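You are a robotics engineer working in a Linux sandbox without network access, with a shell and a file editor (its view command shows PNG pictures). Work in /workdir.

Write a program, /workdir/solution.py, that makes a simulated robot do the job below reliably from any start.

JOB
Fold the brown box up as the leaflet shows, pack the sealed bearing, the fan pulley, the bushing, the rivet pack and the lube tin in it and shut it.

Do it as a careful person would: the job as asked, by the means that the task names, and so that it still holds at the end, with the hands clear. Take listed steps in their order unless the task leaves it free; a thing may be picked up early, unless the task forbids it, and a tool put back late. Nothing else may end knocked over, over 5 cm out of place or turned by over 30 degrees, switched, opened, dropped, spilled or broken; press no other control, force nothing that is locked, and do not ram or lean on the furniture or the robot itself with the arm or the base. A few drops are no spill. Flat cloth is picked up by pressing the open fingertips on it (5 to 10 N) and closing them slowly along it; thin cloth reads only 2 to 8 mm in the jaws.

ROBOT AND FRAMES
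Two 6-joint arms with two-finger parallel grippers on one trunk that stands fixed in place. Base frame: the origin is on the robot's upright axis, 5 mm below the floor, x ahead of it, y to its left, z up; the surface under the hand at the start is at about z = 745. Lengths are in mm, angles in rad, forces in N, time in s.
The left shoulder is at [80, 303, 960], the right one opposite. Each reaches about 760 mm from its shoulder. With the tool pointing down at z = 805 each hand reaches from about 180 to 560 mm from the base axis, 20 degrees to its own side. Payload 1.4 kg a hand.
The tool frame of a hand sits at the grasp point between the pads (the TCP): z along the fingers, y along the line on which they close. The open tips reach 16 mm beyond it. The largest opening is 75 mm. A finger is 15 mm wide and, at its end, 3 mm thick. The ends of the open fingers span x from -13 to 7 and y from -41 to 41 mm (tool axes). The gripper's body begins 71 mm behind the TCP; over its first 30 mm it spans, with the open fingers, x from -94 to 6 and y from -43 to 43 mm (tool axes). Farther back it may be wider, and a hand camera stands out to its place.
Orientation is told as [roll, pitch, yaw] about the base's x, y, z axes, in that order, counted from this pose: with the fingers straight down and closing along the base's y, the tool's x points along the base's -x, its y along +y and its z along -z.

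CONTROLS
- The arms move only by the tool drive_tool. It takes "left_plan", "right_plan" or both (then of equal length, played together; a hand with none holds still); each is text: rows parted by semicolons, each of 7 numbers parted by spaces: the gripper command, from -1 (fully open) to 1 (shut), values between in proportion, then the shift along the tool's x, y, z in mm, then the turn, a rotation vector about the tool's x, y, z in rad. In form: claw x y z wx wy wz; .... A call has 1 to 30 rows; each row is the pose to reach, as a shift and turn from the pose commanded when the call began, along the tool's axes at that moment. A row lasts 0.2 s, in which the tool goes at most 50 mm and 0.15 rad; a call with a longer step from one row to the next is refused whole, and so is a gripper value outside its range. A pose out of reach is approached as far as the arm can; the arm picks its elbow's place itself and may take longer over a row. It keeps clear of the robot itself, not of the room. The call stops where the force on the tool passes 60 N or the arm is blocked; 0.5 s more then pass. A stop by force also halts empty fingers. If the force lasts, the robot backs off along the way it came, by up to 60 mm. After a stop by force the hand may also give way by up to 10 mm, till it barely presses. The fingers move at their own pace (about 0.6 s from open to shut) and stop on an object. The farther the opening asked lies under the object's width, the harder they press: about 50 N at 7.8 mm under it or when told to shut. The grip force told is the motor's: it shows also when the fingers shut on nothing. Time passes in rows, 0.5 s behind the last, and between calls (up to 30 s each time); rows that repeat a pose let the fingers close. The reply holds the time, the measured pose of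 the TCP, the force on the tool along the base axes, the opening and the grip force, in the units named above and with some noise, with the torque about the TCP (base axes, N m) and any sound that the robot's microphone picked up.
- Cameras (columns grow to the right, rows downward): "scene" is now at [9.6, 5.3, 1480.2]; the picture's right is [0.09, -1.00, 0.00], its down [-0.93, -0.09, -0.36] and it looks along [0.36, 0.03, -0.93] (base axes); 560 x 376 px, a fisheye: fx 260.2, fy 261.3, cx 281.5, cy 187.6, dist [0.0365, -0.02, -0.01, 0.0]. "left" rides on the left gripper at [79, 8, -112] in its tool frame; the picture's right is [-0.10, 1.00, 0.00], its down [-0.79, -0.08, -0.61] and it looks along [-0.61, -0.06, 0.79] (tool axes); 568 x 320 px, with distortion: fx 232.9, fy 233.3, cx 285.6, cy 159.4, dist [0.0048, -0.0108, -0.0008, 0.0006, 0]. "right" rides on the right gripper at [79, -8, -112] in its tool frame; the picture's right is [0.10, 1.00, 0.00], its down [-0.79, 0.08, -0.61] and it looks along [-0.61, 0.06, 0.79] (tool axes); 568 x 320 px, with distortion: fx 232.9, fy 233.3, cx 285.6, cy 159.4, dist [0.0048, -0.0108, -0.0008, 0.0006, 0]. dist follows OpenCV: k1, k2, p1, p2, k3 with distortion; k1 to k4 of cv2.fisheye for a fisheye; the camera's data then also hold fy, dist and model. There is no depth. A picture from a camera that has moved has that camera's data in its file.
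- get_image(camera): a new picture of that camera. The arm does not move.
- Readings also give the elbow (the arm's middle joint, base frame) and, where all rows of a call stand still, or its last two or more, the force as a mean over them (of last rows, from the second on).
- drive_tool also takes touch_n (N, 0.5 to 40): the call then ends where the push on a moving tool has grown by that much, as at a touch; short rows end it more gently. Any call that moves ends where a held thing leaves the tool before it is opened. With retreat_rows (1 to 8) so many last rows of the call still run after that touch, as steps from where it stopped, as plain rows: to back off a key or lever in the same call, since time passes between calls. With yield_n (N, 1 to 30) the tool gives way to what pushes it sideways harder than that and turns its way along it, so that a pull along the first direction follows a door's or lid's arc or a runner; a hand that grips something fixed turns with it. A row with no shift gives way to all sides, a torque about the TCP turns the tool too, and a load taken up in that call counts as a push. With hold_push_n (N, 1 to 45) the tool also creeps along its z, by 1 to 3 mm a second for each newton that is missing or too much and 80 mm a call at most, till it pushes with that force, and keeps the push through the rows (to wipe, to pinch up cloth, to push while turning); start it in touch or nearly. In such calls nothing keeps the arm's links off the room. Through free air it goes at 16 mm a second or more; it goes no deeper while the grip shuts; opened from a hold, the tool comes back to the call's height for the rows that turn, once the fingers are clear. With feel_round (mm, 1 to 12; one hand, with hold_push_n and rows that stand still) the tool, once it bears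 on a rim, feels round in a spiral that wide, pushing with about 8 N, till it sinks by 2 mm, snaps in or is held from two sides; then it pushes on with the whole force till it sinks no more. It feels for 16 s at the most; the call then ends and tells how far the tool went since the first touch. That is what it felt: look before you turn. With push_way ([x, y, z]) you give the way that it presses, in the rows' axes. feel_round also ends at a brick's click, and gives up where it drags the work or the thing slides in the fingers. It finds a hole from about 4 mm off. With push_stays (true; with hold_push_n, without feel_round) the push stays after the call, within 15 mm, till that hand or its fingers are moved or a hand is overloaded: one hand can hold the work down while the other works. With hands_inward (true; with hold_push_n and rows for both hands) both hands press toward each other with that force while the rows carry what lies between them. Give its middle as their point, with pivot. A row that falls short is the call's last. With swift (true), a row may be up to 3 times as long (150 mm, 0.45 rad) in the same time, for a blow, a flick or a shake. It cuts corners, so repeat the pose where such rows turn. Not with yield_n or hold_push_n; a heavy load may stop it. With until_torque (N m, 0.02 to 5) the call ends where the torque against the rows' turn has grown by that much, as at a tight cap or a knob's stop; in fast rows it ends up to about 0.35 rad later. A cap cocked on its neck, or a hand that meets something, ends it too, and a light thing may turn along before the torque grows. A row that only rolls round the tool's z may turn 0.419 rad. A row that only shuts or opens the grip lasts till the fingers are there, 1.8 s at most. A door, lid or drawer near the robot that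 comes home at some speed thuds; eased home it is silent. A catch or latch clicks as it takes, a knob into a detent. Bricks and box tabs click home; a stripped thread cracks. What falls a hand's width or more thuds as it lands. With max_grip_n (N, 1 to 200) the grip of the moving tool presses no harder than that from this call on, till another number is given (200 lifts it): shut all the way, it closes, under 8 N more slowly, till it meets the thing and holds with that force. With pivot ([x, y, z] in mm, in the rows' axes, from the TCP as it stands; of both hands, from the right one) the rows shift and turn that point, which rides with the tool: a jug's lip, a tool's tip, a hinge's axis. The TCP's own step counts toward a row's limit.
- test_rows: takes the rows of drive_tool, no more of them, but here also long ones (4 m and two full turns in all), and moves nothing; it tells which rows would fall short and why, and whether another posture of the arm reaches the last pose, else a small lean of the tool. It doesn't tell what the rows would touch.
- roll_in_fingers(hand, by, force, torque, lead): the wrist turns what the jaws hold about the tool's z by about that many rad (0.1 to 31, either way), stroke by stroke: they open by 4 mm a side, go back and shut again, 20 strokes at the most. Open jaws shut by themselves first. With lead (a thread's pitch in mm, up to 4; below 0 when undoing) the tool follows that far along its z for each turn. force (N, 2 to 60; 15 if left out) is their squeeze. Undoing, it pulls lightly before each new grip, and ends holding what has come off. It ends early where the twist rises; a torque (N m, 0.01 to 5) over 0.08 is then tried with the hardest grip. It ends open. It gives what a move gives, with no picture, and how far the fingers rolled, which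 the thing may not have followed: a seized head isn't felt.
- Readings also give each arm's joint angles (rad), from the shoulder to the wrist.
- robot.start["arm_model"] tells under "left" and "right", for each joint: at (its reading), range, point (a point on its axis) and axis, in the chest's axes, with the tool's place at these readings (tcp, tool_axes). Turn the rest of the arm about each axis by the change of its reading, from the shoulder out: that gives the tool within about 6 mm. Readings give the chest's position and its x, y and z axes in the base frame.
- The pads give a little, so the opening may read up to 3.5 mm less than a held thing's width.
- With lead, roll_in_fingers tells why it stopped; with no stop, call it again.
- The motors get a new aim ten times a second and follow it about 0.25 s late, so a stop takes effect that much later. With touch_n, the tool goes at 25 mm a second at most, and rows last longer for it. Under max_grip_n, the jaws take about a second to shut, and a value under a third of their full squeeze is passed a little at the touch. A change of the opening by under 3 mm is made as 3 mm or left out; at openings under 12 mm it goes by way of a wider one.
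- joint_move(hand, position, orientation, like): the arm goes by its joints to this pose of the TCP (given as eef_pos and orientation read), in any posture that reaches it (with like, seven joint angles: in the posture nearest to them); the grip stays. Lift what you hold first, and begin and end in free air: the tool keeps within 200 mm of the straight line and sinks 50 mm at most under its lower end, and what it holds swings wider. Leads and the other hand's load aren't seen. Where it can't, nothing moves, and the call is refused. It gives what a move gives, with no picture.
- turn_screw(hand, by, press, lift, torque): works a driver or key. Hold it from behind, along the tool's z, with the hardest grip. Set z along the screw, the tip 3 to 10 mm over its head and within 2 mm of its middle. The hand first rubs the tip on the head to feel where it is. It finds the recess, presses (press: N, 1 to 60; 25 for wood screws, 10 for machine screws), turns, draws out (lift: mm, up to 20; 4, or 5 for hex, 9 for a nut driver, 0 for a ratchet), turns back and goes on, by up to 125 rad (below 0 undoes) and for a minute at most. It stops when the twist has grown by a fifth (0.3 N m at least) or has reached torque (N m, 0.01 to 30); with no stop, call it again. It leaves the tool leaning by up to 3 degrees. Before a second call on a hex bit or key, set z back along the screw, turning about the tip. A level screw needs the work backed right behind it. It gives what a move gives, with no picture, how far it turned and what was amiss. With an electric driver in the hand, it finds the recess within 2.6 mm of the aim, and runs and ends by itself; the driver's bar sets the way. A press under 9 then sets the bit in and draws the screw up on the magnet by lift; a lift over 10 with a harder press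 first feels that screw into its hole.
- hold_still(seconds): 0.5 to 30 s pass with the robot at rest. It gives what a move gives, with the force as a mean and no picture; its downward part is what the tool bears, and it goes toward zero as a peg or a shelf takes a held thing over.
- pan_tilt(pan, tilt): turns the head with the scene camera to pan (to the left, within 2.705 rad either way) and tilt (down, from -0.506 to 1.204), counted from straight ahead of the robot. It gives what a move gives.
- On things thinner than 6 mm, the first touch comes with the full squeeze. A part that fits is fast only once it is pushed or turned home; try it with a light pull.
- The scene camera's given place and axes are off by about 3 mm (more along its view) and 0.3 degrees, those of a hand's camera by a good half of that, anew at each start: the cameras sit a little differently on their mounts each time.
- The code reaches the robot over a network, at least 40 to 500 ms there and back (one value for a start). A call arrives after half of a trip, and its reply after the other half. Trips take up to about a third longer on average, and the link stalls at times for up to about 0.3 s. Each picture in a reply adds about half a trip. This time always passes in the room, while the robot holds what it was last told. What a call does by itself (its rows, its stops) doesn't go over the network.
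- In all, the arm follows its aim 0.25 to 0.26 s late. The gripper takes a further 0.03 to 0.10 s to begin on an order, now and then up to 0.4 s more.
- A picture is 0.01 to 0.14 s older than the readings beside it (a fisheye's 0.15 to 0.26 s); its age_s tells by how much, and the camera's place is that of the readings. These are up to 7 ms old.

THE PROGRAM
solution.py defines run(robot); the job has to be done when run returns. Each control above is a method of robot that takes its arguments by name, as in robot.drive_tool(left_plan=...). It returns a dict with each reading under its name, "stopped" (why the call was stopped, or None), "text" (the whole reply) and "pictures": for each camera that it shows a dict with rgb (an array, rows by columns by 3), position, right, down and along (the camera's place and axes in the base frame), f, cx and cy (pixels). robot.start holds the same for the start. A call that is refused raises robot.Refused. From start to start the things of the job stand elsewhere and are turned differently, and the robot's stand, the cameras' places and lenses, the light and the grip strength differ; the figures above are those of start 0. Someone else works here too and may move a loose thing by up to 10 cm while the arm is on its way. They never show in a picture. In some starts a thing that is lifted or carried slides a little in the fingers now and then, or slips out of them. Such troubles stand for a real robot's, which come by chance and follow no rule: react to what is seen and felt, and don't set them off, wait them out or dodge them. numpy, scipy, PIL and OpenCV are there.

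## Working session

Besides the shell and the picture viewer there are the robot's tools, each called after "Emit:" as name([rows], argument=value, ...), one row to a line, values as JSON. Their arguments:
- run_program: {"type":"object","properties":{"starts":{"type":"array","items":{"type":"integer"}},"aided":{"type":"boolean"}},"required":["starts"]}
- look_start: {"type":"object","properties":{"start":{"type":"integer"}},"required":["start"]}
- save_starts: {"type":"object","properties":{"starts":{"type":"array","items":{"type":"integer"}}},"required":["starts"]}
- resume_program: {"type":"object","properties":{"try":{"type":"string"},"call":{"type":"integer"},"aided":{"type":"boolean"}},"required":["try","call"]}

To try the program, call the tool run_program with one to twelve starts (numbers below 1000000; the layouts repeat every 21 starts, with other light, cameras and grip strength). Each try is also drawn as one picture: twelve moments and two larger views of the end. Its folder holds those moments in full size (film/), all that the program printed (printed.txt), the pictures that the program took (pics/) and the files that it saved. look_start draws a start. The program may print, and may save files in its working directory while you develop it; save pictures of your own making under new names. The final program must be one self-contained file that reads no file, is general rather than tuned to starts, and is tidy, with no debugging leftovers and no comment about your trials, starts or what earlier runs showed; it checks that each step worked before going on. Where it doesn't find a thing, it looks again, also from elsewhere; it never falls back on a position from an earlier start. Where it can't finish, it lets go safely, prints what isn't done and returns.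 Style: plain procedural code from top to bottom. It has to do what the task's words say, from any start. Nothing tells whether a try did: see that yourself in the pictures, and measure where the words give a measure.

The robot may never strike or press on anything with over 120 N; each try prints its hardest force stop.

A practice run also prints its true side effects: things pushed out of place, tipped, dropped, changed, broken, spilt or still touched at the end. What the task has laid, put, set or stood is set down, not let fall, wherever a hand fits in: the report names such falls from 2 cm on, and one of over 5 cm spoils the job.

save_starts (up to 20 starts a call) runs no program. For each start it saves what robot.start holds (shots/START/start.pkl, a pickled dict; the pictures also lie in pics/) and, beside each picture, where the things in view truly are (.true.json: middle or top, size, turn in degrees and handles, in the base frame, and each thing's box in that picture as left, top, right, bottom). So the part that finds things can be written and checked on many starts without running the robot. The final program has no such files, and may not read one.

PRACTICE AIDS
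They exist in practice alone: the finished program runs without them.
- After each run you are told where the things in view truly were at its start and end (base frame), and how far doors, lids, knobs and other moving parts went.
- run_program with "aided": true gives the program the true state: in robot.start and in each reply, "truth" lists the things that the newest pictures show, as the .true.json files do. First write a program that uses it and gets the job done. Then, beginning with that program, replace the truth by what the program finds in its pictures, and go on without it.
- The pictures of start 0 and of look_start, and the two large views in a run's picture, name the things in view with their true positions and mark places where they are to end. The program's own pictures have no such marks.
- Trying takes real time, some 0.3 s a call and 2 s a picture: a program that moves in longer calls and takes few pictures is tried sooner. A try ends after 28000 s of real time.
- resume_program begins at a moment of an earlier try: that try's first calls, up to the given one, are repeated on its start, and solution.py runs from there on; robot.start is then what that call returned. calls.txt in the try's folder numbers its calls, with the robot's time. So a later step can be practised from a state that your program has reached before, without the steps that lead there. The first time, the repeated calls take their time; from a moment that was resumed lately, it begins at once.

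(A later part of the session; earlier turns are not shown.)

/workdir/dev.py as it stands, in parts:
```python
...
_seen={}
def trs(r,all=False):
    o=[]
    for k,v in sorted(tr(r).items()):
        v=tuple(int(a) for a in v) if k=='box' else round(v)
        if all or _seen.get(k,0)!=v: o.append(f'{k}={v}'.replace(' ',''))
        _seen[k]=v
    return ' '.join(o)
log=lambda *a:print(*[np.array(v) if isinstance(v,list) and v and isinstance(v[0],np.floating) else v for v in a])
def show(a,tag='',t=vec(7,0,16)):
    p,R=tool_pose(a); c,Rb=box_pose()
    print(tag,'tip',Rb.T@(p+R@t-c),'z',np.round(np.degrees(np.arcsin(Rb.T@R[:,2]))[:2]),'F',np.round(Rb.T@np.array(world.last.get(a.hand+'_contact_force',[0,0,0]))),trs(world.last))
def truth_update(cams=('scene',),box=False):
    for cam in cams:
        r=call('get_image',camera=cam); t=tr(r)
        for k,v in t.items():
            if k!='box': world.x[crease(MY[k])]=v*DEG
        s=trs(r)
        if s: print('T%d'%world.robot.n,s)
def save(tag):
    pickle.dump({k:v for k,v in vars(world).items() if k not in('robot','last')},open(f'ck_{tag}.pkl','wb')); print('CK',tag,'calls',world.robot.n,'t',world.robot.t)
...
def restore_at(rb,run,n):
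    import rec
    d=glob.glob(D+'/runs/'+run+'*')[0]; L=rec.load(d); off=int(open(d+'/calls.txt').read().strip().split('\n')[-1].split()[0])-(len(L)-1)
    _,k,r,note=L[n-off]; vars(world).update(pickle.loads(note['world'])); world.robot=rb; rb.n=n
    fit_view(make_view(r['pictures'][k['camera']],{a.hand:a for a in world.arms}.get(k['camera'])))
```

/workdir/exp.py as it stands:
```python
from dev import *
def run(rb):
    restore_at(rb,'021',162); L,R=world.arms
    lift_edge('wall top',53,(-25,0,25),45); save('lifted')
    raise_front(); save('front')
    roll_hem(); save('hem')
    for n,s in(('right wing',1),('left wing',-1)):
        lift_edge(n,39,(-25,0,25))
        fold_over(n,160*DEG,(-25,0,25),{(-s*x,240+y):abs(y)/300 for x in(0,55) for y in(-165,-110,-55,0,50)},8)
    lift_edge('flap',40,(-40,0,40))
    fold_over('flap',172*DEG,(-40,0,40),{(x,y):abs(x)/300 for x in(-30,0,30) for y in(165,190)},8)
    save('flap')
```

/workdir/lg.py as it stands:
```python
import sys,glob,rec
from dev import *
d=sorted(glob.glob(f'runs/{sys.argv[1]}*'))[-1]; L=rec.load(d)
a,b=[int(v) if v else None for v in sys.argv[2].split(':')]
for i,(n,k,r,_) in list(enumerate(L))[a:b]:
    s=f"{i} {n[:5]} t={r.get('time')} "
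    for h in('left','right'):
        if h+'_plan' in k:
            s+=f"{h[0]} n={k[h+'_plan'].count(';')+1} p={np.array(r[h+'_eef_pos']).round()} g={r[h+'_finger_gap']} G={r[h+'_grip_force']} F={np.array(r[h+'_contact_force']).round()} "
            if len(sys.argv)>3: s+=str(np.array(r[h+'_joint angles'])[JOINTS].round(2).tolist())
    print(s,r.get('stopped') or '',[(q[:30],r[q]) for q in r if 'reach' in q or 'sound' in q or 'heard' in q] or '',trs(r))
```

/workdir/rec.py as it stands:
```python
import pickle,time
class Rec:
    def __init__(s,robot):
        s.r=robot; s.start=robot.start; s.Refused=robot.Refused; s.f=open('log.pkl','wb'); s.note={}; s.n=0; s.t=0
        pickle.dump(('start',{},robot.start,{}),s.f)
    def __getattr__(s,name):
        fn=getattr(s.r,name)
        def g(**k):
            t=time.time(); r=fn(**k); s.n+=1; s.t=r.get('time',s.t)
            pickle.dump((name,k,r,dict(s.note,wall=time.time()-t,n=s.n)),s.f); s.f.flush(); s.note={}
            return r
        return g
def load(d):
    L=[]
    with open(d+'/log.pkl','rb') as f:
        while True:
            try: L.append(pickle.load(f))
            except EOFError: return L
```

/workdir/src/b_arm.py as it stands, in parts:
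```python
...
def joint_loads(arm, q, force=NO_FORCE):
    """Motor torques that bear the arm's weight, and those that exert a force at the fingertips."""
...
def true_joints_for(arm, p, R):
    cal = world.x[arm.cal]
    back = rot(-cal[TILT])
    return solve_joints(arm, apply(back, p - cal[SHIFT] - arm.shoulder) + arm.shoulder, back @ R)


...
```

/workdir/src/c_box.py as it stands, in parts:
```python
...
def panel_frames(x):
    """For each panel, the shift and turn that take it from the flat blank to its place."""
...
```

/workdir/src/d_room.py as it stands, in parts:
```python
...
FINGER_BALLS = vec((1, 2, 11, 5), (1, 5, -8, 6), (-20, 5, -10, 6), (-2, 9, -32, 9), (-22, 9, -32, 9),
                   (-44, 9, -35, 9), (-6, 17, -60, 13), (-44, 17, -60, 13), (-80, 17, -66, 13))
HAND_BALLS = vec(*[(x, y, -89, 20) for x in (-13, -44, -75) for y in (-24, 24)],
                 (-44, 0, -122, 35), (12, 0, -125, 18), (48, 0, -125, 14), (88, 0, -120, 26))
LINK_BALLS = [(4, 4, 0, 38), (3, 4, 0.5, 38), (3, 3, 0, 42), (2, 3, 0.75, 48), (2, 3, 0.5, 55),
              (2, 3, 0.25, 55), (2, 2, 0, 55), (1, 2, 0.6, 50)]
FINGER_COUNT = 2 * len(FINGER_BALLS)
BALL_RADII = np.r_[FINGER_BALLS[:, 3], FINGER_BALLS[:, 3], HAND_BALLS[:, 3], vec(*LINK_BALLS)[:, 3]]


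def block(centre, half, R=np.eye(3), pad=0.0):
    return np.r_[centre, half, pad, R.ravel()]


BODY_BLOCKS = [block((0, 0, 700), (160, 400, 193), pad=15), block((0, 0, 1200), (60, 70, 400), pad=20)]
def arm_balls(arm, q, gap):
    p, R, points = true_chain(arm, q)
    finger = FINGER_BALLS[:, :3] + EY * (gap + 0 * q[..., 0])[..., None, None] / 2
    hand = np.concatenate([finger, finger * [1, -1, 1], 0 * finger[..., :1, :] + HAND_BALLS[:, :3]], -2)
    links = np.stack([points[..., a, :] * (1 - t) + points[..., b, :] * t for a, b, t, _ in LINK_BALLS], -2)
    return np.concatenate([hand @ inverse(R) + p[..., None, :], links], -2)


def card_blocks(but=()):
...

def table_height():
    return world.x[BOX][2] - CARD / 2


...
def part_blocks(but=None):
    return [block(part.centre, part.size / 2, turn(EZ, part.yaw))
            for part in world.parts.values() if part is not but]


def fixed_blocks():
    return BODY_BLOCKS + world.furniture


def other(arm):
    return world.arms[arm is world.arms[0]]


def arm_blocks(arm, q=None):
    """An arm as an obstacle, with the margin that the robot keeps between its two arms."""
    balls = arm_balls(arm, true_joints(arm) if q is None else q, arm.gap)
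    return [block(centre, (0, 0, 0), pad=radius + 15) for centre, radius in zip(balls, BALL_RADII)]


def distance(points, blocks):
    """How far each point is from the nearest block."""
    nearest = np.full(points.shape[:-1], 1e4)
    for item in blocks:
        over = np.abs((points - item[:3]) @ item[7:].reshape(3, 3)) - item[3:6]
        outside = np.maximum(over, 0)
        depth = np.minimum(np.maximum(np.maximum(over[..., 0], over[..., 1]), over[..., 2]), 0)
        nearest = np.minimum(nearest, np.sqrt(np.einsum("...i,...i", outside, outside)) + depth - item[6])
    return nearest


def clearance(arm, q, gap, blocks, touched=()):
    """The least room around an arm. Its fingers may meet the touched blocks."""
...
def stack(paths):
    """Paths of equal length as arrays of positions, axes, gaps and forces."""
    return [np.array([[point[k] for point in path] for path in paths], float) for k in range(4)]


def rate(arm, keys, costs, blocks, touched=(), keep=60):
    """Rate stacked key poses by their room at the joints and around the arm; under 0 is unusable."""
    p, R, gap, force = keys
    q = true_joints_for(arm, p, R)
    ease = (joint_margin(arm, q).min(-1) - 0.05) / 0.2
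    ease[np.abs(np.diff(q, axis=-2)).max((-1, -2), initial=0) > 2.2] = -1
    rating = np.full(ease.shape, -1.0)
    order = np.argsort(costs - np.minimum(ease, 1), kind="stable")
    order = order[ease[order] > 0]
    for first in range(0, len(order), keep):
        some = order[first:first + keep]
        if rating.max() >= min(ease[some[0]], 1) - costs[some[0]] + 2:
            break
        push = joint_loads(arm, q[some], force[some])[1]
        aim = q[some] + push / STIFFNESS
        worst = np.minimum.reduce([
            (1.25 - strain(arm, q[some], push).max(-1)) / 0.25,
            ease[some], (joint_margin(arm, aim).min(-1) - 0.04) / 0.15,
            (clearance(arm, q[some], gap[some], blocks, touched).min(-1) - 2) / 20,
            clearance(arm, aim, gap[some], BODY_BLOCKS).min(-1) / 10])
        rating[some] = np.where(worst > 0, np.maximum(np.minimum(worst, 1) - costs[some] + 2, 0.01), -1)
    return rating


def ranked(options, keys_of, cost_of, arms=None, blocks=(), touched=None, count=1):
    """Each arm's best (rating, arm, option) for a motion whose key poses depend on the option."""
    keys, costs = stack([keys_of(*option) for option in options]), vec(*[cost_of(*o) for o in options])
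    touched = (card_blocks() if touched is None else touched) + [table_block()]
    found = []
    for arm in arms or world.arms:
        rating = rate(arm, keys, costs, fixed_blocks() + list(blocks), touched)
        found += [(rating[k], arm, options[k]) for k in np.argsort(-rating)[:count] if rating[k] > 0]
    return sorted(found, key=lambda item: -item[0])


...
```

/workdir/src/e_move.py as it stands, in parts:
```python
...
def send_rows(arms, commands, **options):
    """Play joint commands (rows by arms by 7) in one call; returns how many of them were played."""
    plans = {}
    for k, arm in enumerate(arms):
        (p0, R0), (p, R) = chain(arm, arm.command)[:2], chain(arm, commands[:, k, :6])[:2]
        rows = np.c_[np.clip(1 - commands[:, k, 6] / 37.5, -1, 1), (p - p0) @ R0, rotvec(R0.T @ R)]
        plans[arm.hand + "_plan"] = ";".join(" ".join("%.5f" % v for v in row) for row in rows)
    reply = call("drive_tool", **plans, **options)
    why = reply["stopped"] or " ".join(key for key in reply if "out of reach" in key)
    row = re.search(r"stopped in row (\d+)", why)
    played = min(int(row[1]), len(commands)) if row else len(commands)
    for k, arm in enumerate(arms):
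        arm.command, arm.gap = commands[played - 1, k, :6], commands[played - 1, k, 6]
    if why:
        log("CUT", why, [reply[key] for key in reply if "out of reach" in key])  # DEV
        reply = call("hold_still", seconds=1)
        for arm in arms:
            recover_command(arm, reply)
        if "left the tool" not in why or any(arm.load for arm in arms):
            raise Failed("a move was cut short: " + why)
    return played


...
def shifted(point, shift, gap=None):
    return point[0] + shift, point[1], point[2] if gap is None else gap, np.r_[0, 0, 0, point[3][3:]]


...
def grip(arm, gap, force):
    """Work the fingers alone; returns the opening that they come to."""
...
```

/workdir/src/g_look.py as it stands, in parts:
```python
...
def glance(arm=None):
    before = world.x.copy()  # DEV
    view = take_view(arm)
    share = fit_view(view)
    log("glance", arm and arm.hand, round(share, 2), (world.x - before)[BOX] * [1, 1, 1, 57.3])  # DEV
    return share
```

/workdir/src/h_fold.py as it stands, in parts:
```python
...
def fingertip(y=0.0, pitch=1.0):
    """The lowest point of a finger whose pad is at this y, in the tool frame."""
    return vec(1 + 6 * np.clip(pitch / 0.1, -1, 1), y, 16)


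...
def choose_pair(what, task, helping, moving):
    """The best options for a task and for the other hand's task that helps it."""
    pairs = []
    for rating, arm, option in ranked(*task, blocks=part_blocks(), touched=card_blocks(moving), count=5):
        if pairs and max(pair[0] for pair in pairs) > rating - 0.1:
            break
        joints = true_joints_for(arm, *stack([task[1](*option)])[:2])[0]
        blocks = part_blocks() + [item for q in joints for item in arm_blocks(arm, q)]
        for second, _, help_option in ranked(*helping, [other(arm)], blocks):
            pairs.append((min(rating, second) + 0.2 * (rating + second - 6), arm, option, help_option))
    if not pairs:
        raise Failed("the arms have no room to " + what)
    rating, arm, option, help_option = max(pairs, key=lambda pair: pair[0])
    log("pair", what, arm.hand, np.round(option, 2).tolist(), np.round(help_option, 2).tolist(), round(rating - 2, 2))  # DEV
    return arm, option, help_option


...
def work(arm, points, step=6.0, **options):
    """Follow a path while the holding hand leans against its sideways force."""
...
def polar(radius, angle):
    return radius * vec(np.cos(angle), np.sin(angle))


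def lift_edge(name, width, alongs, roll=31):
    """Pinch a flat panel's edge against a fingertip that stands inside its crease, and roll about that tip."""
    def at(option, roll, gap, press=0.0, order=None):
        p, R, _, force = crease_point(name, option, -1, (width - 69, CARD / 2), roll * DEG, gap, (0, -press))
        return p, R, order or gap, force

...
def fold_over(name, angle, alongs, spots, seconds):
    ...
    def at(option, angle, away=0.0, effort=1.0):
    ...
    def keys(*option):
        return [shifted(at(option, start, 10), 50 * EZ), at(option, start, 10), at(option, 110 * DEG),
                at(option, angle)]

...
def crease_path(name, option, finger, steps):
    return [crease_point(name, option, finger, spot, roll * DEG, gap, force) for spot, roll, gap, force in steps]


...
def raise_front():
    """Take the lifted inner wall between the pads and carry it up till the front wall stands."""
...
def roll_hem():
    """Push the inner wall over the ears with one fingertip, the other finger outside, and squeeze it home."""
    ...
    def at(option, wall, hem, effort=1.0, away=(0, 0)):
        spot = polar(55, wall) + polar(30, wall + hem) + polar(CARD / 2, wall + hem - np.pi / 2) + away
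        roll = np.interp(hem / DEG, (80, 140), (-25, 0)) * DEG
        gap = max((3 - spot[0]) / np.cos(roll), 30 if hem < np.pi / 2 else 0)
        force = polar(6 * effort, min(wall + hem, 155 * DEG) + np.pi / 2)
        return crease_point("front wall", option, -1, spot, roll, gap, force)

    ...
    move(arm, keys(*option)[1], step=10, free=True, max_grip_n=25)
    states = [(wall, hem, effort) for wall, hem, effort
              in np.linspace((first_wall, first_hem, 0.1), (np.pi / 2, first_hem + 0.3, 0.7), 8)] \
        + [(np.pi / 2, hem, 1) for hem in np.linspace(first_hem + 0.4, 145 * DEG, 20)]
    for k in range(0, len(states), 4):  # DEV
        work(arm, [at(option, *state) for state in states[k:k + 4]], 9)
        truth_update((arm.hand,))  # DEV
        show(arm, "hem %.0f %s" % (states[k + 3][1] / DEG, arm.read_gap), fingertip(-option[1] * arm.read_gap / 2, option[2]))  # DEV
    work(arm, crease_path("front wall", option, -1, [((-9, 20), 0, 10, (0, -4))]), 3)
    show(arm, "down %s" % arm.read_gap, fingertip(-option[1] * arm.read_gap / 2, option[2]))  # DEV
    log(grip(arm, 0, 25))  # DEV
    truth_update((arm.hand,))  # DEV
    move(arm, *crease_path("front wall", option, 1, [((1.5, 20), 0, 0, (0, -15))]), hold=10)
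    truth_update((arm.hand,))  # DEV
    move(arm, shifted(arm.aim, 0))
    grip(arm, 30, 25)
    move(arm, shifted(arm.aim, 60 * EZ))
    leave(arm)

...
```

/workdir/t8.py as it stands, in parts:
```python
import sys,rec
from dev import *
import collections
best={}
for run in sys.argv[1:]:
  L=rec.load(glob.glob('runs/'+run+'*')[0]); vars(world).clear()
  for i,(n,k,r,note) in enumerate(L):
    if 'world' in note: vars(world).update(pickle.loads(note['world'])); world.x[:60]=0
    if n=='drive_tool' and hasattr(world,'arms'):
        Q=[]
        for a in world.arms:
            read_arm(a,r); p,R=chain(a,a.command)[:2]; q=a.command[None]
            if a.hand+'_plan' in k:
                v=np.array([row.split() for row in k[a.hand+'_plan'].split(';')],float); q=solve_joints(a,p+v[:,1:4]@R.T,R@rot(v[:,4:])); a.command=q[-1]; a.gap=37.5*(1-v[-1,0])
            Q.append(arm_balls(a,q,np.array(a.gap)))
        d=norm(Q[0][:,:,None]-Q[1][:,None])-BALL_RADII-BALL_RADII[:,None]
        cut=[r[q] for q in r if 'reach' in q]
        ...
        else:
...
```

```bash
cd /workdir && python - <<'EOF'
s=open('src/d_room.py').read()
s=s.replace('''BALL_RADII = np.r_[FINGER_BALLS[:, 3], FINGER_BALLS[:, 3], HAND_BALLS[:, 3], vec(*LINK_BALLS)[:, 3]]
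''','''BALL_RADII = np.r_[FINGER_BALLS[:, 3], FINGER_BALLS[:, 3], HAND_BALLS[:, 3], vec(*LINK_BALLS)[:, 3]]
# The robot keeps its two arms' commanded poses about this far apart; it does not count the cameras.
GUARD_RADII = BALL_RADII + np.r_[np.full(FINGER_COUNT + 8, 8), -80, -80, 10, 10, 10, 25, 30, 30, 25, 10]
''')
s=s.replace('''def distance(points''','''def guard_blocks(arm, q, gap, force):
    balls = arm_balls(arm, q + joint_loads(arm, q, force)[1] / STIFFNESS, gap)
    return [block(centre, (0, 0, 0), pad=radius) for centre, radius in zip(balls, GUARD_RADII)]


def distance(points''')
s=s.replace('def rate(arm, keys, costs, blocks, touched=(), keep=60):','def rate(arm, keys, costs, blocks, touched, guarded, keep=60):')
s=s.replace('''            clearance(arm, aim, gap[some], BODY_BLOCKS).min(-1) / 10])''','''            clearance(arm, aim, gap[some], BODY_BLOCKS).min(-1) / 10,
            (distance(arm_balls(arm, aim, gap[some]), guarded) - GUARD_RADII).min((-1, -2)) / 20])''')
s=s.replace('blocks=(), touched=None, count=1):','blocks=(), touched=None, guarded=(), count=1):').replace('fixed_blocks() + list(blocks), touched)','fixed_blocks() + list(blocks), touched, guarded)')
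s=s.replace('''def table_height():''','''def flat_panels():
    return [name for name, (_, R) in panel_frames(world.x).items() if R[2, 2] > 0.99]


def table_height():''')
open('src/d_room.py','w').write(s)
s=open('src/e_move.py').read()
s=s.replace('''if "left the tool" not in why or any(arm.load for arm in arms):''','''if reply["stopped"] and ("left the tool" not in why or any(arm.load for arm in arms)):''')
open('src/e_move.py','w').write(s)
s=open('src/h_fold.py').read()
s=s.replace('''        joints = true_joints_for(arm, *stack([task[1](*option)])[:2])[0]
        blocks = part_blocks() + [item for q in joints for item in arm_blocks(arm, q)]
        for second, _, help_option in ranked(*helping, [other(arm)], blocks):''','''        blocks, guarded = part_blocks() + card_blocks(flat_panels()), []
        for p, R, gap, force in task[1](*option):
            q = true_joints_for(arm, p, R)
            blocks, guarded = blocks + arm_blocks(arm, q), guarded + guard_blocks(arm, q, gap, force)
        for second, _, help_option in ranked(*helping, [other(arm)], blocks, guarded=guarded):''')
s=s.replace('''at(option, 110 * DEG),
                at(option, angle)]''','''at(option, 110 * DEG),
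                at(option, angle), shifted(at(option, angle / 2), 45 * EZ)]''')
s=s.replace('''force = polar(6 * effort, min(wall + hem, 155 * DEG) + np.pi / 2)''','''force = effort * polar(np.interp(wall + hem, (100 * DEG, 170 * DEG), (1.5, 6)),
                               min(wall + hem + 10 * DEG, np.pi) + np.pi / 2)''')
s=s.replace('''gap = max((3 - spot[0]) / np.cos(roll), 30 if hem < np.pi / 2 else 0)''','''gap = max((55 * np.cos(wall) + 5 - spot[0]) / np.cos(roll), 38 if hem < np.pi / 2 else 0)''')
s=s.replace('''(first_wall, first_hem, 0.1), (np.pi / 2, first_hem + 0.3, 0.7), 8)] \\
        + [(np.pi / 2, hem, 1) for hem in np.linspace(first_hem + 0.4, 145 * DEG, 20)]''','''(first_wall, first_hem, 0.5), (80 * DEG, 55 * DEG, 1), 8)] \\
        + [(80 * DEG, hem, 1) for hem in np.linspace(60 * DEG, 150 * DEG, 20)]''')
s=s.replace('[((-9, 20), 0, 10, (0, -4))]','[((-7, 20), -3, 10, (0, -4))]')
open('src/h_fold.py','w').write(s)
s=open('src/g_look.py').read()
s=s.replace('''    log("glance",''','''    share < .3 and log("glance",''')
open('src/g_look.py','w').write(s)
s=open('dev.py').read()
s=s.replace('''        if all or _seen.get(k,0)!=v: o.append(f'{k}={v}'.replace(' ',''))
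        _seen[k]=v''','''        if all or np.abs(np.subtract(_seen.get(k,0),v)).max()>(2 if k=='box' else 1): o.append(f'{k}={v}'.replace(' ','')); _seen[k]=v''')
open('dev.py','w').write(s)
s=open('exp.py').read()
s=s.replace("'021',162","'022',193").replace("    lift_edge('wall top',53,(-25,0,25),45); save('lifted')\n    raise_front(); save('front')\n","")
open('exp.py','w').write(s)
EOF
timeout 100 python dry.py 2>&1| grep -v "^1.0" | tail -16 | cut -c1-200
```

```text
    ~~~~~~~^^^^^^^^
  File "/workdir/exp.py", line 9, in run
    fold_over('flap',172*DEG,(-40,0,40),{(x,y):abs(x)/300 for x in(-30,0,30) for y in(165,190)},8)
    ~~~~~~~~~^^^^^^^^^^^^^^^^^^^^^^^^^^^^^^^^^^^^^^^^^^^^^^^^^^^^^^^^^^^^^^^^^^^^^^^^^^^^^^^^^^^^^
  File "/workdir/dry.py", line 24, in h
    t=time.time(); r=o(*a,**k); g(*a); print('   cpu %.1f'%(time.time()-t)); return r
                     ~^^^^^^^^
  File "/workdir/src/h_fold.py", line 166, in fold_over
    arm, option = take_places("fold the " + name, (options, keys, crease_cost), holding(spots, 28), [name])
                  ~~~~~~~~~~~^^^^^^^^^^^^^^^^^^^^^^^^^^^^^^^^^^^^^^^^^^^^^^^^^^^^^^^^^^^^^^^^^^^^^^^^^^^^^^
  File "/workdir/src/h_fold.py", line 45, in take_places
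    arm, option, help_option = choose_pair(what, task, helping, moving)
                               ~~~~~~~~~~~^^^^^^^^^^^^^^^^^^^^^^^^^^^^^
  File "/workdir/src/h_fold.py", line 37, in choose_pair
    raise Failed("the arms have no room to " + what)
dev.Failed: the arms have no room to fold the flap
```

Emit:
resume_program(try="022_start18", call=193, aided=true)

```text
start 18: the program ran to its end; ended at 720 s after 127 calls; force stops 0; side effects: none; picture: runs/023_start18/film.png
truly, at the start (base frame, mm): brown box middle [380.0, -100.0, 742.0], turned 5.0 degrees; sealed bearing middle [631.0, -260.0, 748.0], turned 115.0 degrees; brown box inside top [380.0, -98.0, 743.0], turned 5.0 degrees; fan pulley middle [410.0, -363.0, 751.0], turned 34.0 degrees; bushing middle [295.0, -346.0, 749.0], turned -121.0 degrees; rivet pack middle [462.0, 314.0, 750.0], turned -128.0 degrees; lube tin middle [443.0, 445.0, 750.0], turned -180.0 degrees; brown box wall top middle [393.0, -243.0, 742.0], turned to -0.0 degrees (shut 90.0, open 0.0); brown box inner wall middle [395.0, -270.0, 742.0], turned to 0.0 degrees (shut 90.0, open 0.0); brown box lid middle [361.0, 125.0, 742.0], turned to 0.0 degrees (shut 90.0, open 0.0); brown box front wall middle [390.0, -216.0, 742.0], turned to -0.0 degrees (shut 90.0, open 0.0); brown box back wall middle [371.0, 15.0, 742.0], turned to -0.0 degrees (shut 90.0, open 0.0); brown box left lid wing middle [246.0, 119.0, 742.0], turned to 0.0 degrees (shut 90.0, open 0.0); brown box left front ear middle [265.0, -228.0, 742.0], turned to -0.0 degrees (shut 90.0, open 0.0); brown box left back ear middle [246.0, 4.0, 742.0], turned to 0.0 degrees (shut 90.0, open 0.0); brown box lid flap middle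 [352.0, 231.0, 742.0], turned to 0.0 degrees (shut 90.0, open 0.0)
truly, at the end (base frame, mm): brown box middle [452.0, -84.0, 742.0], turned 0.0 degrees; sealed bearing middle [631.0, -260.0, 748.0], turned 115.0 degrees; brown box inside top [452.0, -82.0, 743.0], turned 0.0 degrees; fan pulley middle [410.0, -363.0, 751.0], turned 34.0 degrees; bushing middle [295.0, -346.0, 749.0], turned -121.0 degrees; rivet pack middle [462.0, 314.0, 750.0], turned -128.0 degrees; lube tin middle [443.0, 445.0, 750.0], turned -180.0 degrees; brown box left front ear middle [376.0, -176.0, 770.0], turned to 80.8 degrees (shut 90.0, open 0.0); brown box left lid wing middle [354.0, 146.0, 760.0], turned to 85.9 degrees (shut 90.0, open 0.0); brown box inner wall middle [452.0, -197.0, 804.0], turned to 69.0 degrees (shut 90.0, open 0.0); brown box lid flap middle [453.0, 226.0, 761.0], turned to 98.9 degrees (shut 90.0, open 0.0); brown box left side middle [347.0, -84.0, 766.0], turned to 82.0 degrees (shut 90.0, open 0.0); brown box front wall middle [452.0, -191.0, 761.0], turned to 50.8 degrees (shut 90.0, open 0.0); brown box lid middle [452.0, 143.0, 742.0], turned to 0.0 degrees (shut 90.0, open 0.0); brown box left back ear middle [373.0, 12.0, 769.0], turned to 74.1 degrees (shut 90.0, open 0.0); brown box right front ear middle [528.0, -177.0, 770.0], turned to 81.0 degrees (shut 90.0, open 0.0)
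truly, parts that move: brown box wall top turns from 90 (shut) to 0 (open) degrees: -0 at the start, -0.2 to 14.5 on the way, 3.7 at the end; brown box inner wall turns from 90 (shut) to 0 (open) degrees: 0 at the start, -0.1 to 120.2 on the way, 69 at the end; brown box lid turns from 90 (shut) to 0 (open) degrees: 0 at the start, 0 to 3.7 on the way, 0 at the end; brown box front wall turns from 90 (shut) to 0 (open) degrees: -0 at the start, -0.1 to 90.6 on the way, 50.8 at the end; brown box back wall turns from 90 (shut) to 0 (open) degrees: -0 at the start, -0.1 to 0.4 on the way, -0 at the end; brown box left lid wing turns from 90 (shut) to 0 (open) degrees: 0 at the start, 0 to 145.3 on the way, 85.9 at the end; brown box left front ear turns from 90 (shut) to 0 (open) degrees: -0 at the start, -0 to 90.7 on the way, 80.8 at the end; brown box left back ear turns from 90 (shut) to 0 (open) degrees: 0 at the start, 0 to 75 on the way, 74.1 at the end
 0.96
T197 F=47 I=23 Lbe=74 Ls=78 Rbe=74 Rfe=76 Rs=77 T=2 box=(437,-91,742,1,0)
T201 F=62 I=30 Lfe=82 Rfe=82 T=4
hem 37 37.3 tip [  -1.4 -117.6   77.4] z [10. 25.] F [0. 0. 0.] 
T203 F=85 I=40 Lfe=88 Rfe=88 T=7
hem 55 37.3 tip [ -1.1 -79.8  76.3] z [10. 25.] F [0. 0. 0.] 
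T205 I=52 T=11
hem 74 37.5 tip [ -0.8 -73.1  69.4] z [10. 25.] F [0. 0. 0.] 
T207 F=88 I=62 T=14
hem 93 37.6 tip [ -0.8 -66.7  62.4] z [10. 20.] F [0. 0. 0.] 
T209 I=82
hem 112 34.8 tip [ -0.7 -65.8  53.3] z [10. 13.] F [0. 0. 0.] 
T211 I=90 Lfe=90 Ls=80 Rfe=90 T=12
hem 131 31.9 tip [ -0.7 -64.9  50.1] z [10.  6.] F [0. 0. 0.] 
T213 I=100 T=10
hem 150 27.4 tip [  0.4 -67.7  46.2] z [10.  3.] F [0. 0. 0.] 
down 21.6 tip [  0.8 -73.3  46.3] z [10.  4.] F [-3. -1. 21.] F=90 I=107 Ls=82 T=7
18.5
T216 I=113
T218 I=118
T225 F=51 I=69 Rfe=81 T=4
CK hem calls 226 t 512.8
choose lift the right wing left [0.0, 1.0, 0.17] 0.66
T228 Rs=82
lift [72.0, 62.5] tip [ 59.6 242.5  -1.1] z [ 28. -10.] F [-0. -1. 26.] Rw=58 box=(433,-90,742,1,0)
T236 box=(439,-92,742,0,0)
pair fold the right wing left [0.0, -1.0, -0.17, -0.05] [-55.0, 130.0, 3.14, 0.26] 0.49
T241 Rw=26
CUT left hand out of reach, approached as far as the arm can ['row 2 (row 2: the arm would meet the other arm; short by 9.0 mm and 0.017 rad)']
CUT left hand out of reach, approached as far as the arm can ['row 1 (row 1: the arm would meet the other arm; short by 4.0 mm and 0.035 rad)']
0.9 Rw=38 | 1.0 Rw=49 | 1.1 Lid=4 Rw=66 box=(442,-92,742,0,0) | 1.0 Lid=0 Rw=111 | 1.0 Rw=123 | 1.2 Rw=132
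over tip [ 77.9 244.1  17.5] z [ -4. -10.] F [3. 1. 3.] 
T259 Lfe=81
choose lift the left wing left [0.0, -1.0, 0.35] 0.93
T262 Rw=81
lift [66.5, 55.9] tip [-75.6 241.3   0.3] z [-31. -20.] F [-1.  0. 28.] Lw=59 box=(438,-90,742,1,0)
T270 Lw=27 box=(445,-88,742,1,0)
pair fold the left wing left [0.0, -1.0, 0.35, -0.35] [0.0, 75.0, 1.57, 0.26] -0.18
0.9 Lw=45 | 0.8 Lid=4 Lw=62 box=(448,-89,742,-1,0) | 0.7 Lid=2 Lw=83 | 0.7 Lid=0 Lw=92 | 0.8 Lw=104 | 0.8 Lw=142
over tip [-63.8 239.7  12.3] z [  4. -20.] F [-5.  2.  6.] Lw=145
T289 Lw=86
choose lift the flap left [-40.0, 1.0, 0.35] 0.73
lift [67.4, 57.6] tip [-40.4 287.1  -1.8] z [20. 30.] F [ 0.  1. 29.] Fl=60 box=(449,-85,742,0,0)
T300 Fl=27
pair fold the flap left [-40.0, 1.0, 0.7, -0.35] [0.0, 165.0, 3.67, 0.61] -0.07
0.9 Fl=49 | 0.8 Fl=79 | 0.6 Fl=111 box=(452,-84,742,0,0) | 0.5 Fl=128 | 0.5 Fl=145 | 0.5 Fl=165
over tip [-37.  281.9   6.5] z [40. -3.] F [-1.  1.  4.] 
T319 Fl=99
CK flap calls 320 t 719.0
```

```bash
cd /workdir && python - <<'EOF'
import rec,cv2,numpy as np
L=rec.load('runs/023_start18')
ims=[]
for n,k,r,note in L:
    if note.get('n') in(213,218):
        ims.append(cv2.resize(r['pictures']['right']['rgb'][::-1,::-1,::-1][60:320,150:450],None,fx=3,fy=3,interpolation=cv2.INTER_CUBIC))
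    if note.get('n') in(209,211,213,214,215,216,217,218,219,220,221): print(note['n'],[(t['name'][10:],t.get('now')) for t in r['truth'] if 'now' in t and t['now']>1])
cv2.imwrite('v/a.png',np.hstack(ims))
EOF
```

```text
209 [('wall top', 14.5), ('inner wall', 81.9), ('front wall', 87.6), ('right front ear', 89.0), ('left back ear', 74.1), ('left front ear', 89.0), ('right back ear', 74.2), ('left side', 78.9)]
211 [('wall top', 12.3), ('inner wall', 89.5), ('front wall', 89.2), ('right front ear', 90.2), ('left back ear', 74.1), ('left front ear', 90.2), ('right back ear', 74.2), ('left side', 79.7)]
213 [('wall top', 10.0), ('inner wall', 99.9), ('front wall', 89.4), ('right front ear', 89.5), ('left back ear', 74.1), ('left front ear', 89.5), ('right back ear', 74.2), ('left side', 80.8)]
214 [('wall top', 6.8), ('inner wall', 107.4), ('front wall', 89.7), ('right front ear', 89.6), ('left back ear', 74.1), ('left front ear', 89.6), ('right back ear', 74.2), ('left side', 81.5)]
215 [('wall top', 5.8), ('inner wall', 112.6), ('front wall', 89.8), ('right front ear', 89.6), ('left back ear', 74.1), ('left front ear', 89.6), ('right back ear', 74.2), ('left side', 82.2)]
216 [('wall top', 5.8), ('inner wall', 112.9), ('front wall', 89.8), ('right front ear', 89.6), ('left back ear', 74.1), ('left front ear', 89.6), ('right back ear', 74.2), ('left side', 82.3)]
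217 [('wall top', 5.9), ('inner wall', 118.1), ('front wall', 89.9), ('right front ear', 89.6), ('left back ear', 74.1), ('left front ear', 89.6), ('right back ear', 74.2), ('left side', 83.3)]
218 [('wall top', 5.9), ('inner wall', 118.3), ('front wall', 89.9), ('right front ear', 89.6), ('left back ear', 74.1), ('left front ear', 89.6), ('right back ear', 74.2), ('left side', 83.3)]
219 [('wall top', 5.7), ('inner wall', 120.2), ('front wall', 89.9), ('right front ear', 89.6), ('left back ear', 74.1), ('left front ear', 89.6), ('right back ear', 74.2), ('left side', 83.7)]
220 [('wall top', 14.4), ('inner wall', 117.8), ('front wall', 90.6), ('right front ear', 90.7), ('left front ear', 90.7), ('left back ear', 74.1), ('right back ear', 74.2), ('left side', 84.4)]
221 [('inner wall', 70.0), ('wall top', 3.7), ('front wall', 51.8), ('left back ear', 74.1), ('right back ear', 74.2), ('right front ear', 81.6), ('left front ear', 81.4), ('left side', 82.3)]
```

View /workdir/v/a.png

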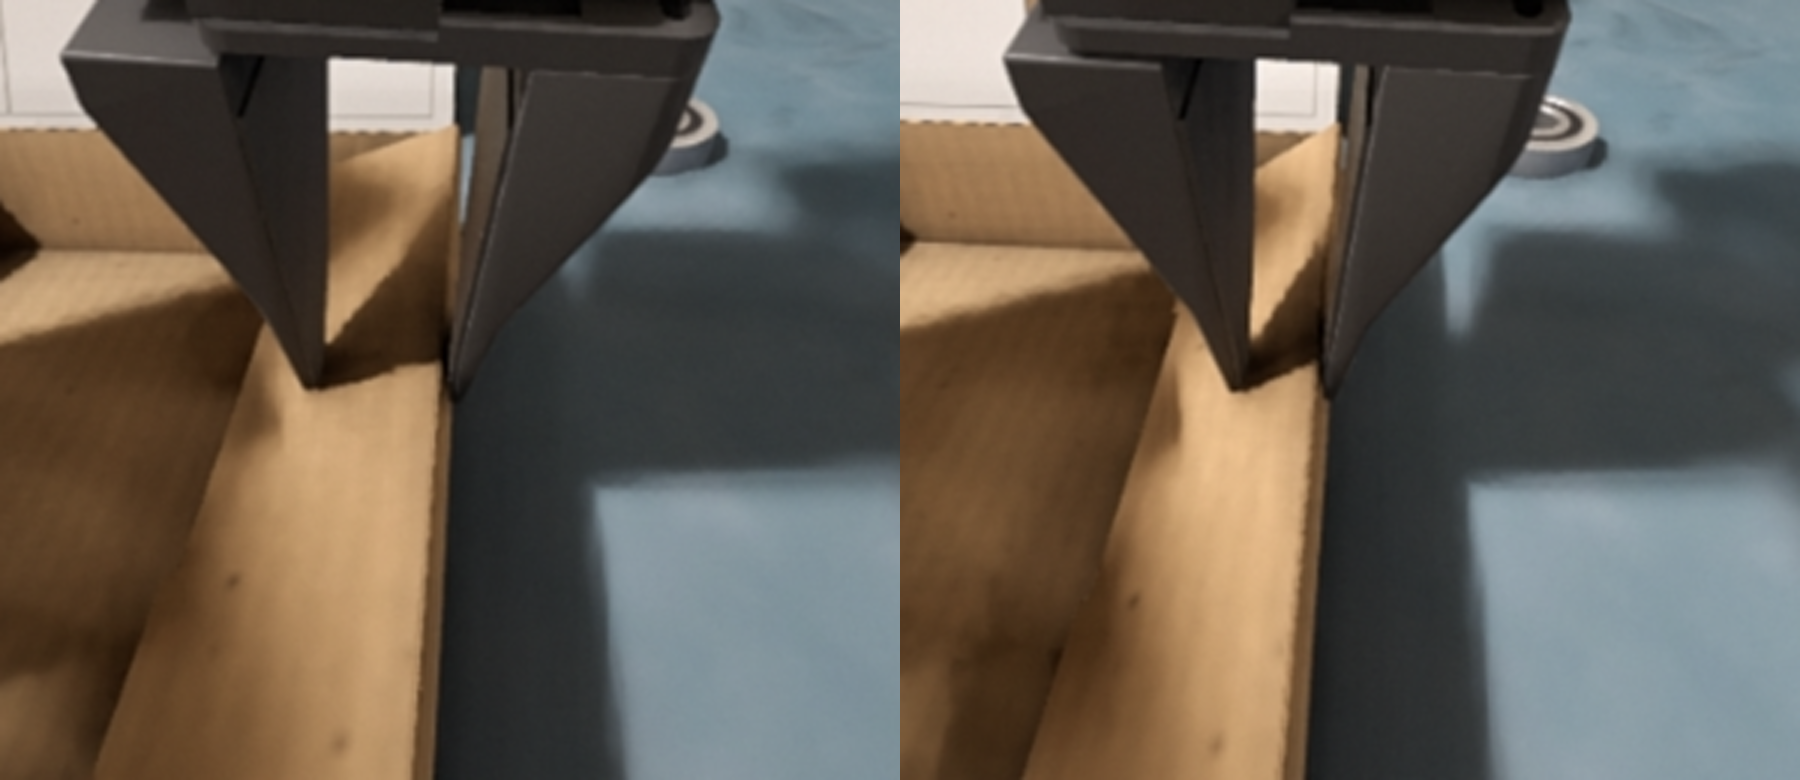

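```bash
cd /workdir && python t8.py 023; python lg.py 023 242:249 q | cut -c1-260; python - <<'EOF'
s=open('src/h_fold.py').read()
a=s.index('        + [(80 * DEG, hem, 1)'); b=s.index('    log(grip(arm, 0, 25))')
s=s[:a]+'''        + [(83 * DEG, hem, 1.2) for hem in np.linspace(60 * DEG, 120 * DEG, 12)]
    work(arm, [at(option, *state) for state in states], 9)
    truth_update((arm.hand,))  # DEV
    for spot in ((-24, 36), (-18, 30), (-12, 25), (-8, 20)):
        work(arm, crease_path("front wall", option, -1, [(spot, -3, 0, (0, -11))]), 2, max_grip_n=8, hold=2)
        show(arm, "down %s" % arm.read_gap, fingertip(-option[1] * arm.read_gap / 2, option[2]))  # DEV
'''+s[b:]
s=s.replace('''        work(arm, crease_path("front wall", option, -1, [(spot, -3, 0, (0, -11))]), 2, max_grip_n=8, hold=2)''','''        work(arm, crease_path("front wall", option, 0, [((spot[0] / 2 + 2, spot[1]), -3, 0, (0, -11))]), 2,
             max_grip_n=8, hold=2)''')
open('src/h_fold.py','w').write(s)
EOF
cat > exp.py <<'EOF'
from dev import *
def run(rb):
    restore_at(rb,'022',193); L,R=world.arms
    roll_hem(); save('hem')
EOF
```

```text
023 248 ['row 2 (row 2: the arm would meet the other arm; short by 9.0 mm and 0.017 rad)'] [(51, 0, 17), (53, 27, 28), (53, 27, 28), (55, 27, 28), (56, 27, 28)]
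023 250 ['row 1 (row 1: the arm would meet the other arm; short by 4.0 mm and 0.035 rad)'] [(49, 27, 28), (50, 27, 28), (52, 27, 28), (58, 27, 28), (60, 27, 28)]
{}
```

Emit:
resume_program(try="022_start18", call=193, aided=true)

```text
start 18: the program ran to its end; ended at 511 s after 24 calls; force stops 0; side effects: none; picture: runs/024_start18/film.png
truly, at the start (base frame, mm): brown box middle [380.0, -100.0, 742.0], turned 5.0 degrees; sealed bearing middle [631.0, -260.0, 748.0], turned 115.0 degrees; brown box inside top [380.0, -98.0, 743.0], turned 5.0 degrees; fan pulley middle [410.0, -363.0, 751.0], turned 34.0 degrees; bushing middle [295.0, -346.0, 749.0], turned -121.0 degrees; rivet pack middle [462.0, 314.0, 750.0], turned -128.0 degrees; lube tin middle [443.0, 445.0, 750.0], turned -180.0 degrees; brown box wall top middle [393.0, -243.0, 742.0], turned to -0.0 degrees (shut 90.0, open 0.0); brown box inner wall middle [395.0, -270.0, 742.0], turned to 0.0 degrees (shut 90.0, open 0.0); brown box lid middle [361.0, 125.0, 742.0], turned to 0.0 degrees (shut 90.0, open 0.0); brown box front wall middle [390.0, -216.0, 742.0], turned to -0.0 degrees (shut 90.0, open 0.0); brown box back wall middle [371.0, 15.0, 742.0], turned to -0.0 degrees (shut 90.0, open 0.0); brown box left lid wing middle [246.0, 119.0, 742.0], turned to 0.0 degrees (shut 90.0, open 0.0); brown box left front ear middle [265.0, -228.0, 742.0], turned to -0.0 degrees (shut 90.0, open 0.0); brown box left back ear middle [246.0, 4.0, 742.0], turned to 0.0 degrees (shut 90.0, open 0.0); brown box lid flap middle [352.0, 231.0, 742.0], turned to 0.0 degrees (shut 90.0, open 0.0)
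truly, at the end (base frame, mm): brown box middle [440.0, -92.0, 742.0], turned 1.0 degrees; sealed bearing middle [631.0, -260.0, 748.0], turned 115.0 degrees; brown box inside top [440.0, -90.0, 743.0], turned 1.0 degrees; fan pulley middle [410.0, -363.0, 751.0], turned 34.0 degrees; bushing middle [295.0, -346.0, 749.0], turned -121.0 degrees; rivet pack middle [462.0, 314.0, 750.0], turned -128.0 degrees; lube tin middle [443.0, 445.0, 750.0], turned -180.0 degrees; brown box left front ear middle [366.0, -186.0, 770.0], turned to 81.2 degrees (shut 90.0, open 0.0); brown box left lid wing middle [319.0, 135.0, 742.0], turned to 0.1 degrees (shut 90.0, open 0.0); brown box inner wall middle [442.0, -200.0, 802.0], turned to 75.8 degrees (shut 90.0, open 0.0); brown box wall top middle [443.0, -215.0, 782.0], turned to 8.4 degrees (shut 90.0, open 0.0); brown box lid flap middle [432.0, 241.0, 742.0], turned to 0.0 degrees (shut 90.0, open 0.0); brown box left side middle [335.0, -94.0, 766.0], turned to 82.2 degrees (shut 90.0, open 0.0); brown box front wall middle [442.0, -198.0, 761.0], turned to 51.3 degrees (shut 90.0, open 0.0); brown box lid middle [434.0, 134.0, 742.0], turned to 0.0 degrees (shut 90.0, open 0.0); brown box right front ear middle [518.0, -182.0, 769.0], turned to 81.4 degrees (shut 90.0, open 0.0)
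truly, parts that move: brown box wall top turns from 90 (shut) to 0 (open) degrees: -0 at the start, -0 to 21 on the way, 8.4 at the end; brown box inner wall turns from 90 (shut) to 0 (open) degrees: 0 at the start, 0 to 129.6 on the way, 75.8 at the end; brown box lid turns from 90 (shut) to 0 (open) degrees: 0 at the start, 0 to 0 on the way, 0 at the end; brown box front wall turns from 90 (shut) to 0 (open) degrees: -0 at the start, -0 to 90.9 on the way, 51.3 at the end; brown box back wall turns from 90 (shut) to 0 (open) degrees: -0 at the start, -0 to -0 on the way, -0 at the end; brown box left lid wing turns from 90 (shut) to 0 (open) degrees: 0 at the start, 0 to 0.1 on the way, 0.1 at the end; brown box left front ear turns from 90 (shut) to 0 (open) degrees: -0 at the start, -0 to 92.9 on the way, 81.2 at the end; brown box left back ear turns from 90 (shut) to 0 (open) degrees: 0 at the start, 0 to 74.1 on the way, 74.1 at the end
pair roll the inner wall over right [0.0, -1.0, 0.17] [0.0, 50.0, 0.52, 0.61] 0.96
T197 F=47 I=23 Lbe=74 Ls=78 Rbe=74 Rfe=76 Rs=77 T=2 box=(437,-91,742,1,0)
T201 F=91 I=84 Lfe=93 Ls=80 Rfe=93 T=14
down 27.8 tip [  0.2 -65.3  45.7] z [10.  4.] F [-4. -1. 16.] I=99 Lfe=91 Rfe=91 T=11
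down 26.4 tip [  1.  -68.8  43.1] z [10.  3.] F [-1.  0. 18.] I=107 Ls=82
down 25.6 tip [  0.8 -69.6  40.4] z [10.  3.] F [-2.  0. 19.] I=111
down 24.3 tip [  1.4 -70.9  37.5] z [11.  3.] F [-2.  1. 20.] I=114 Ls=84 T=16
17.3
T207 I=128 Ls=86 T=18
T209 T=21
T216 F=51 I=76 Lfe=81 Ls=82 Rfe=81 T=8 box=(440,-92,742,1,0)
CK hem calls 217 t 510.2
```

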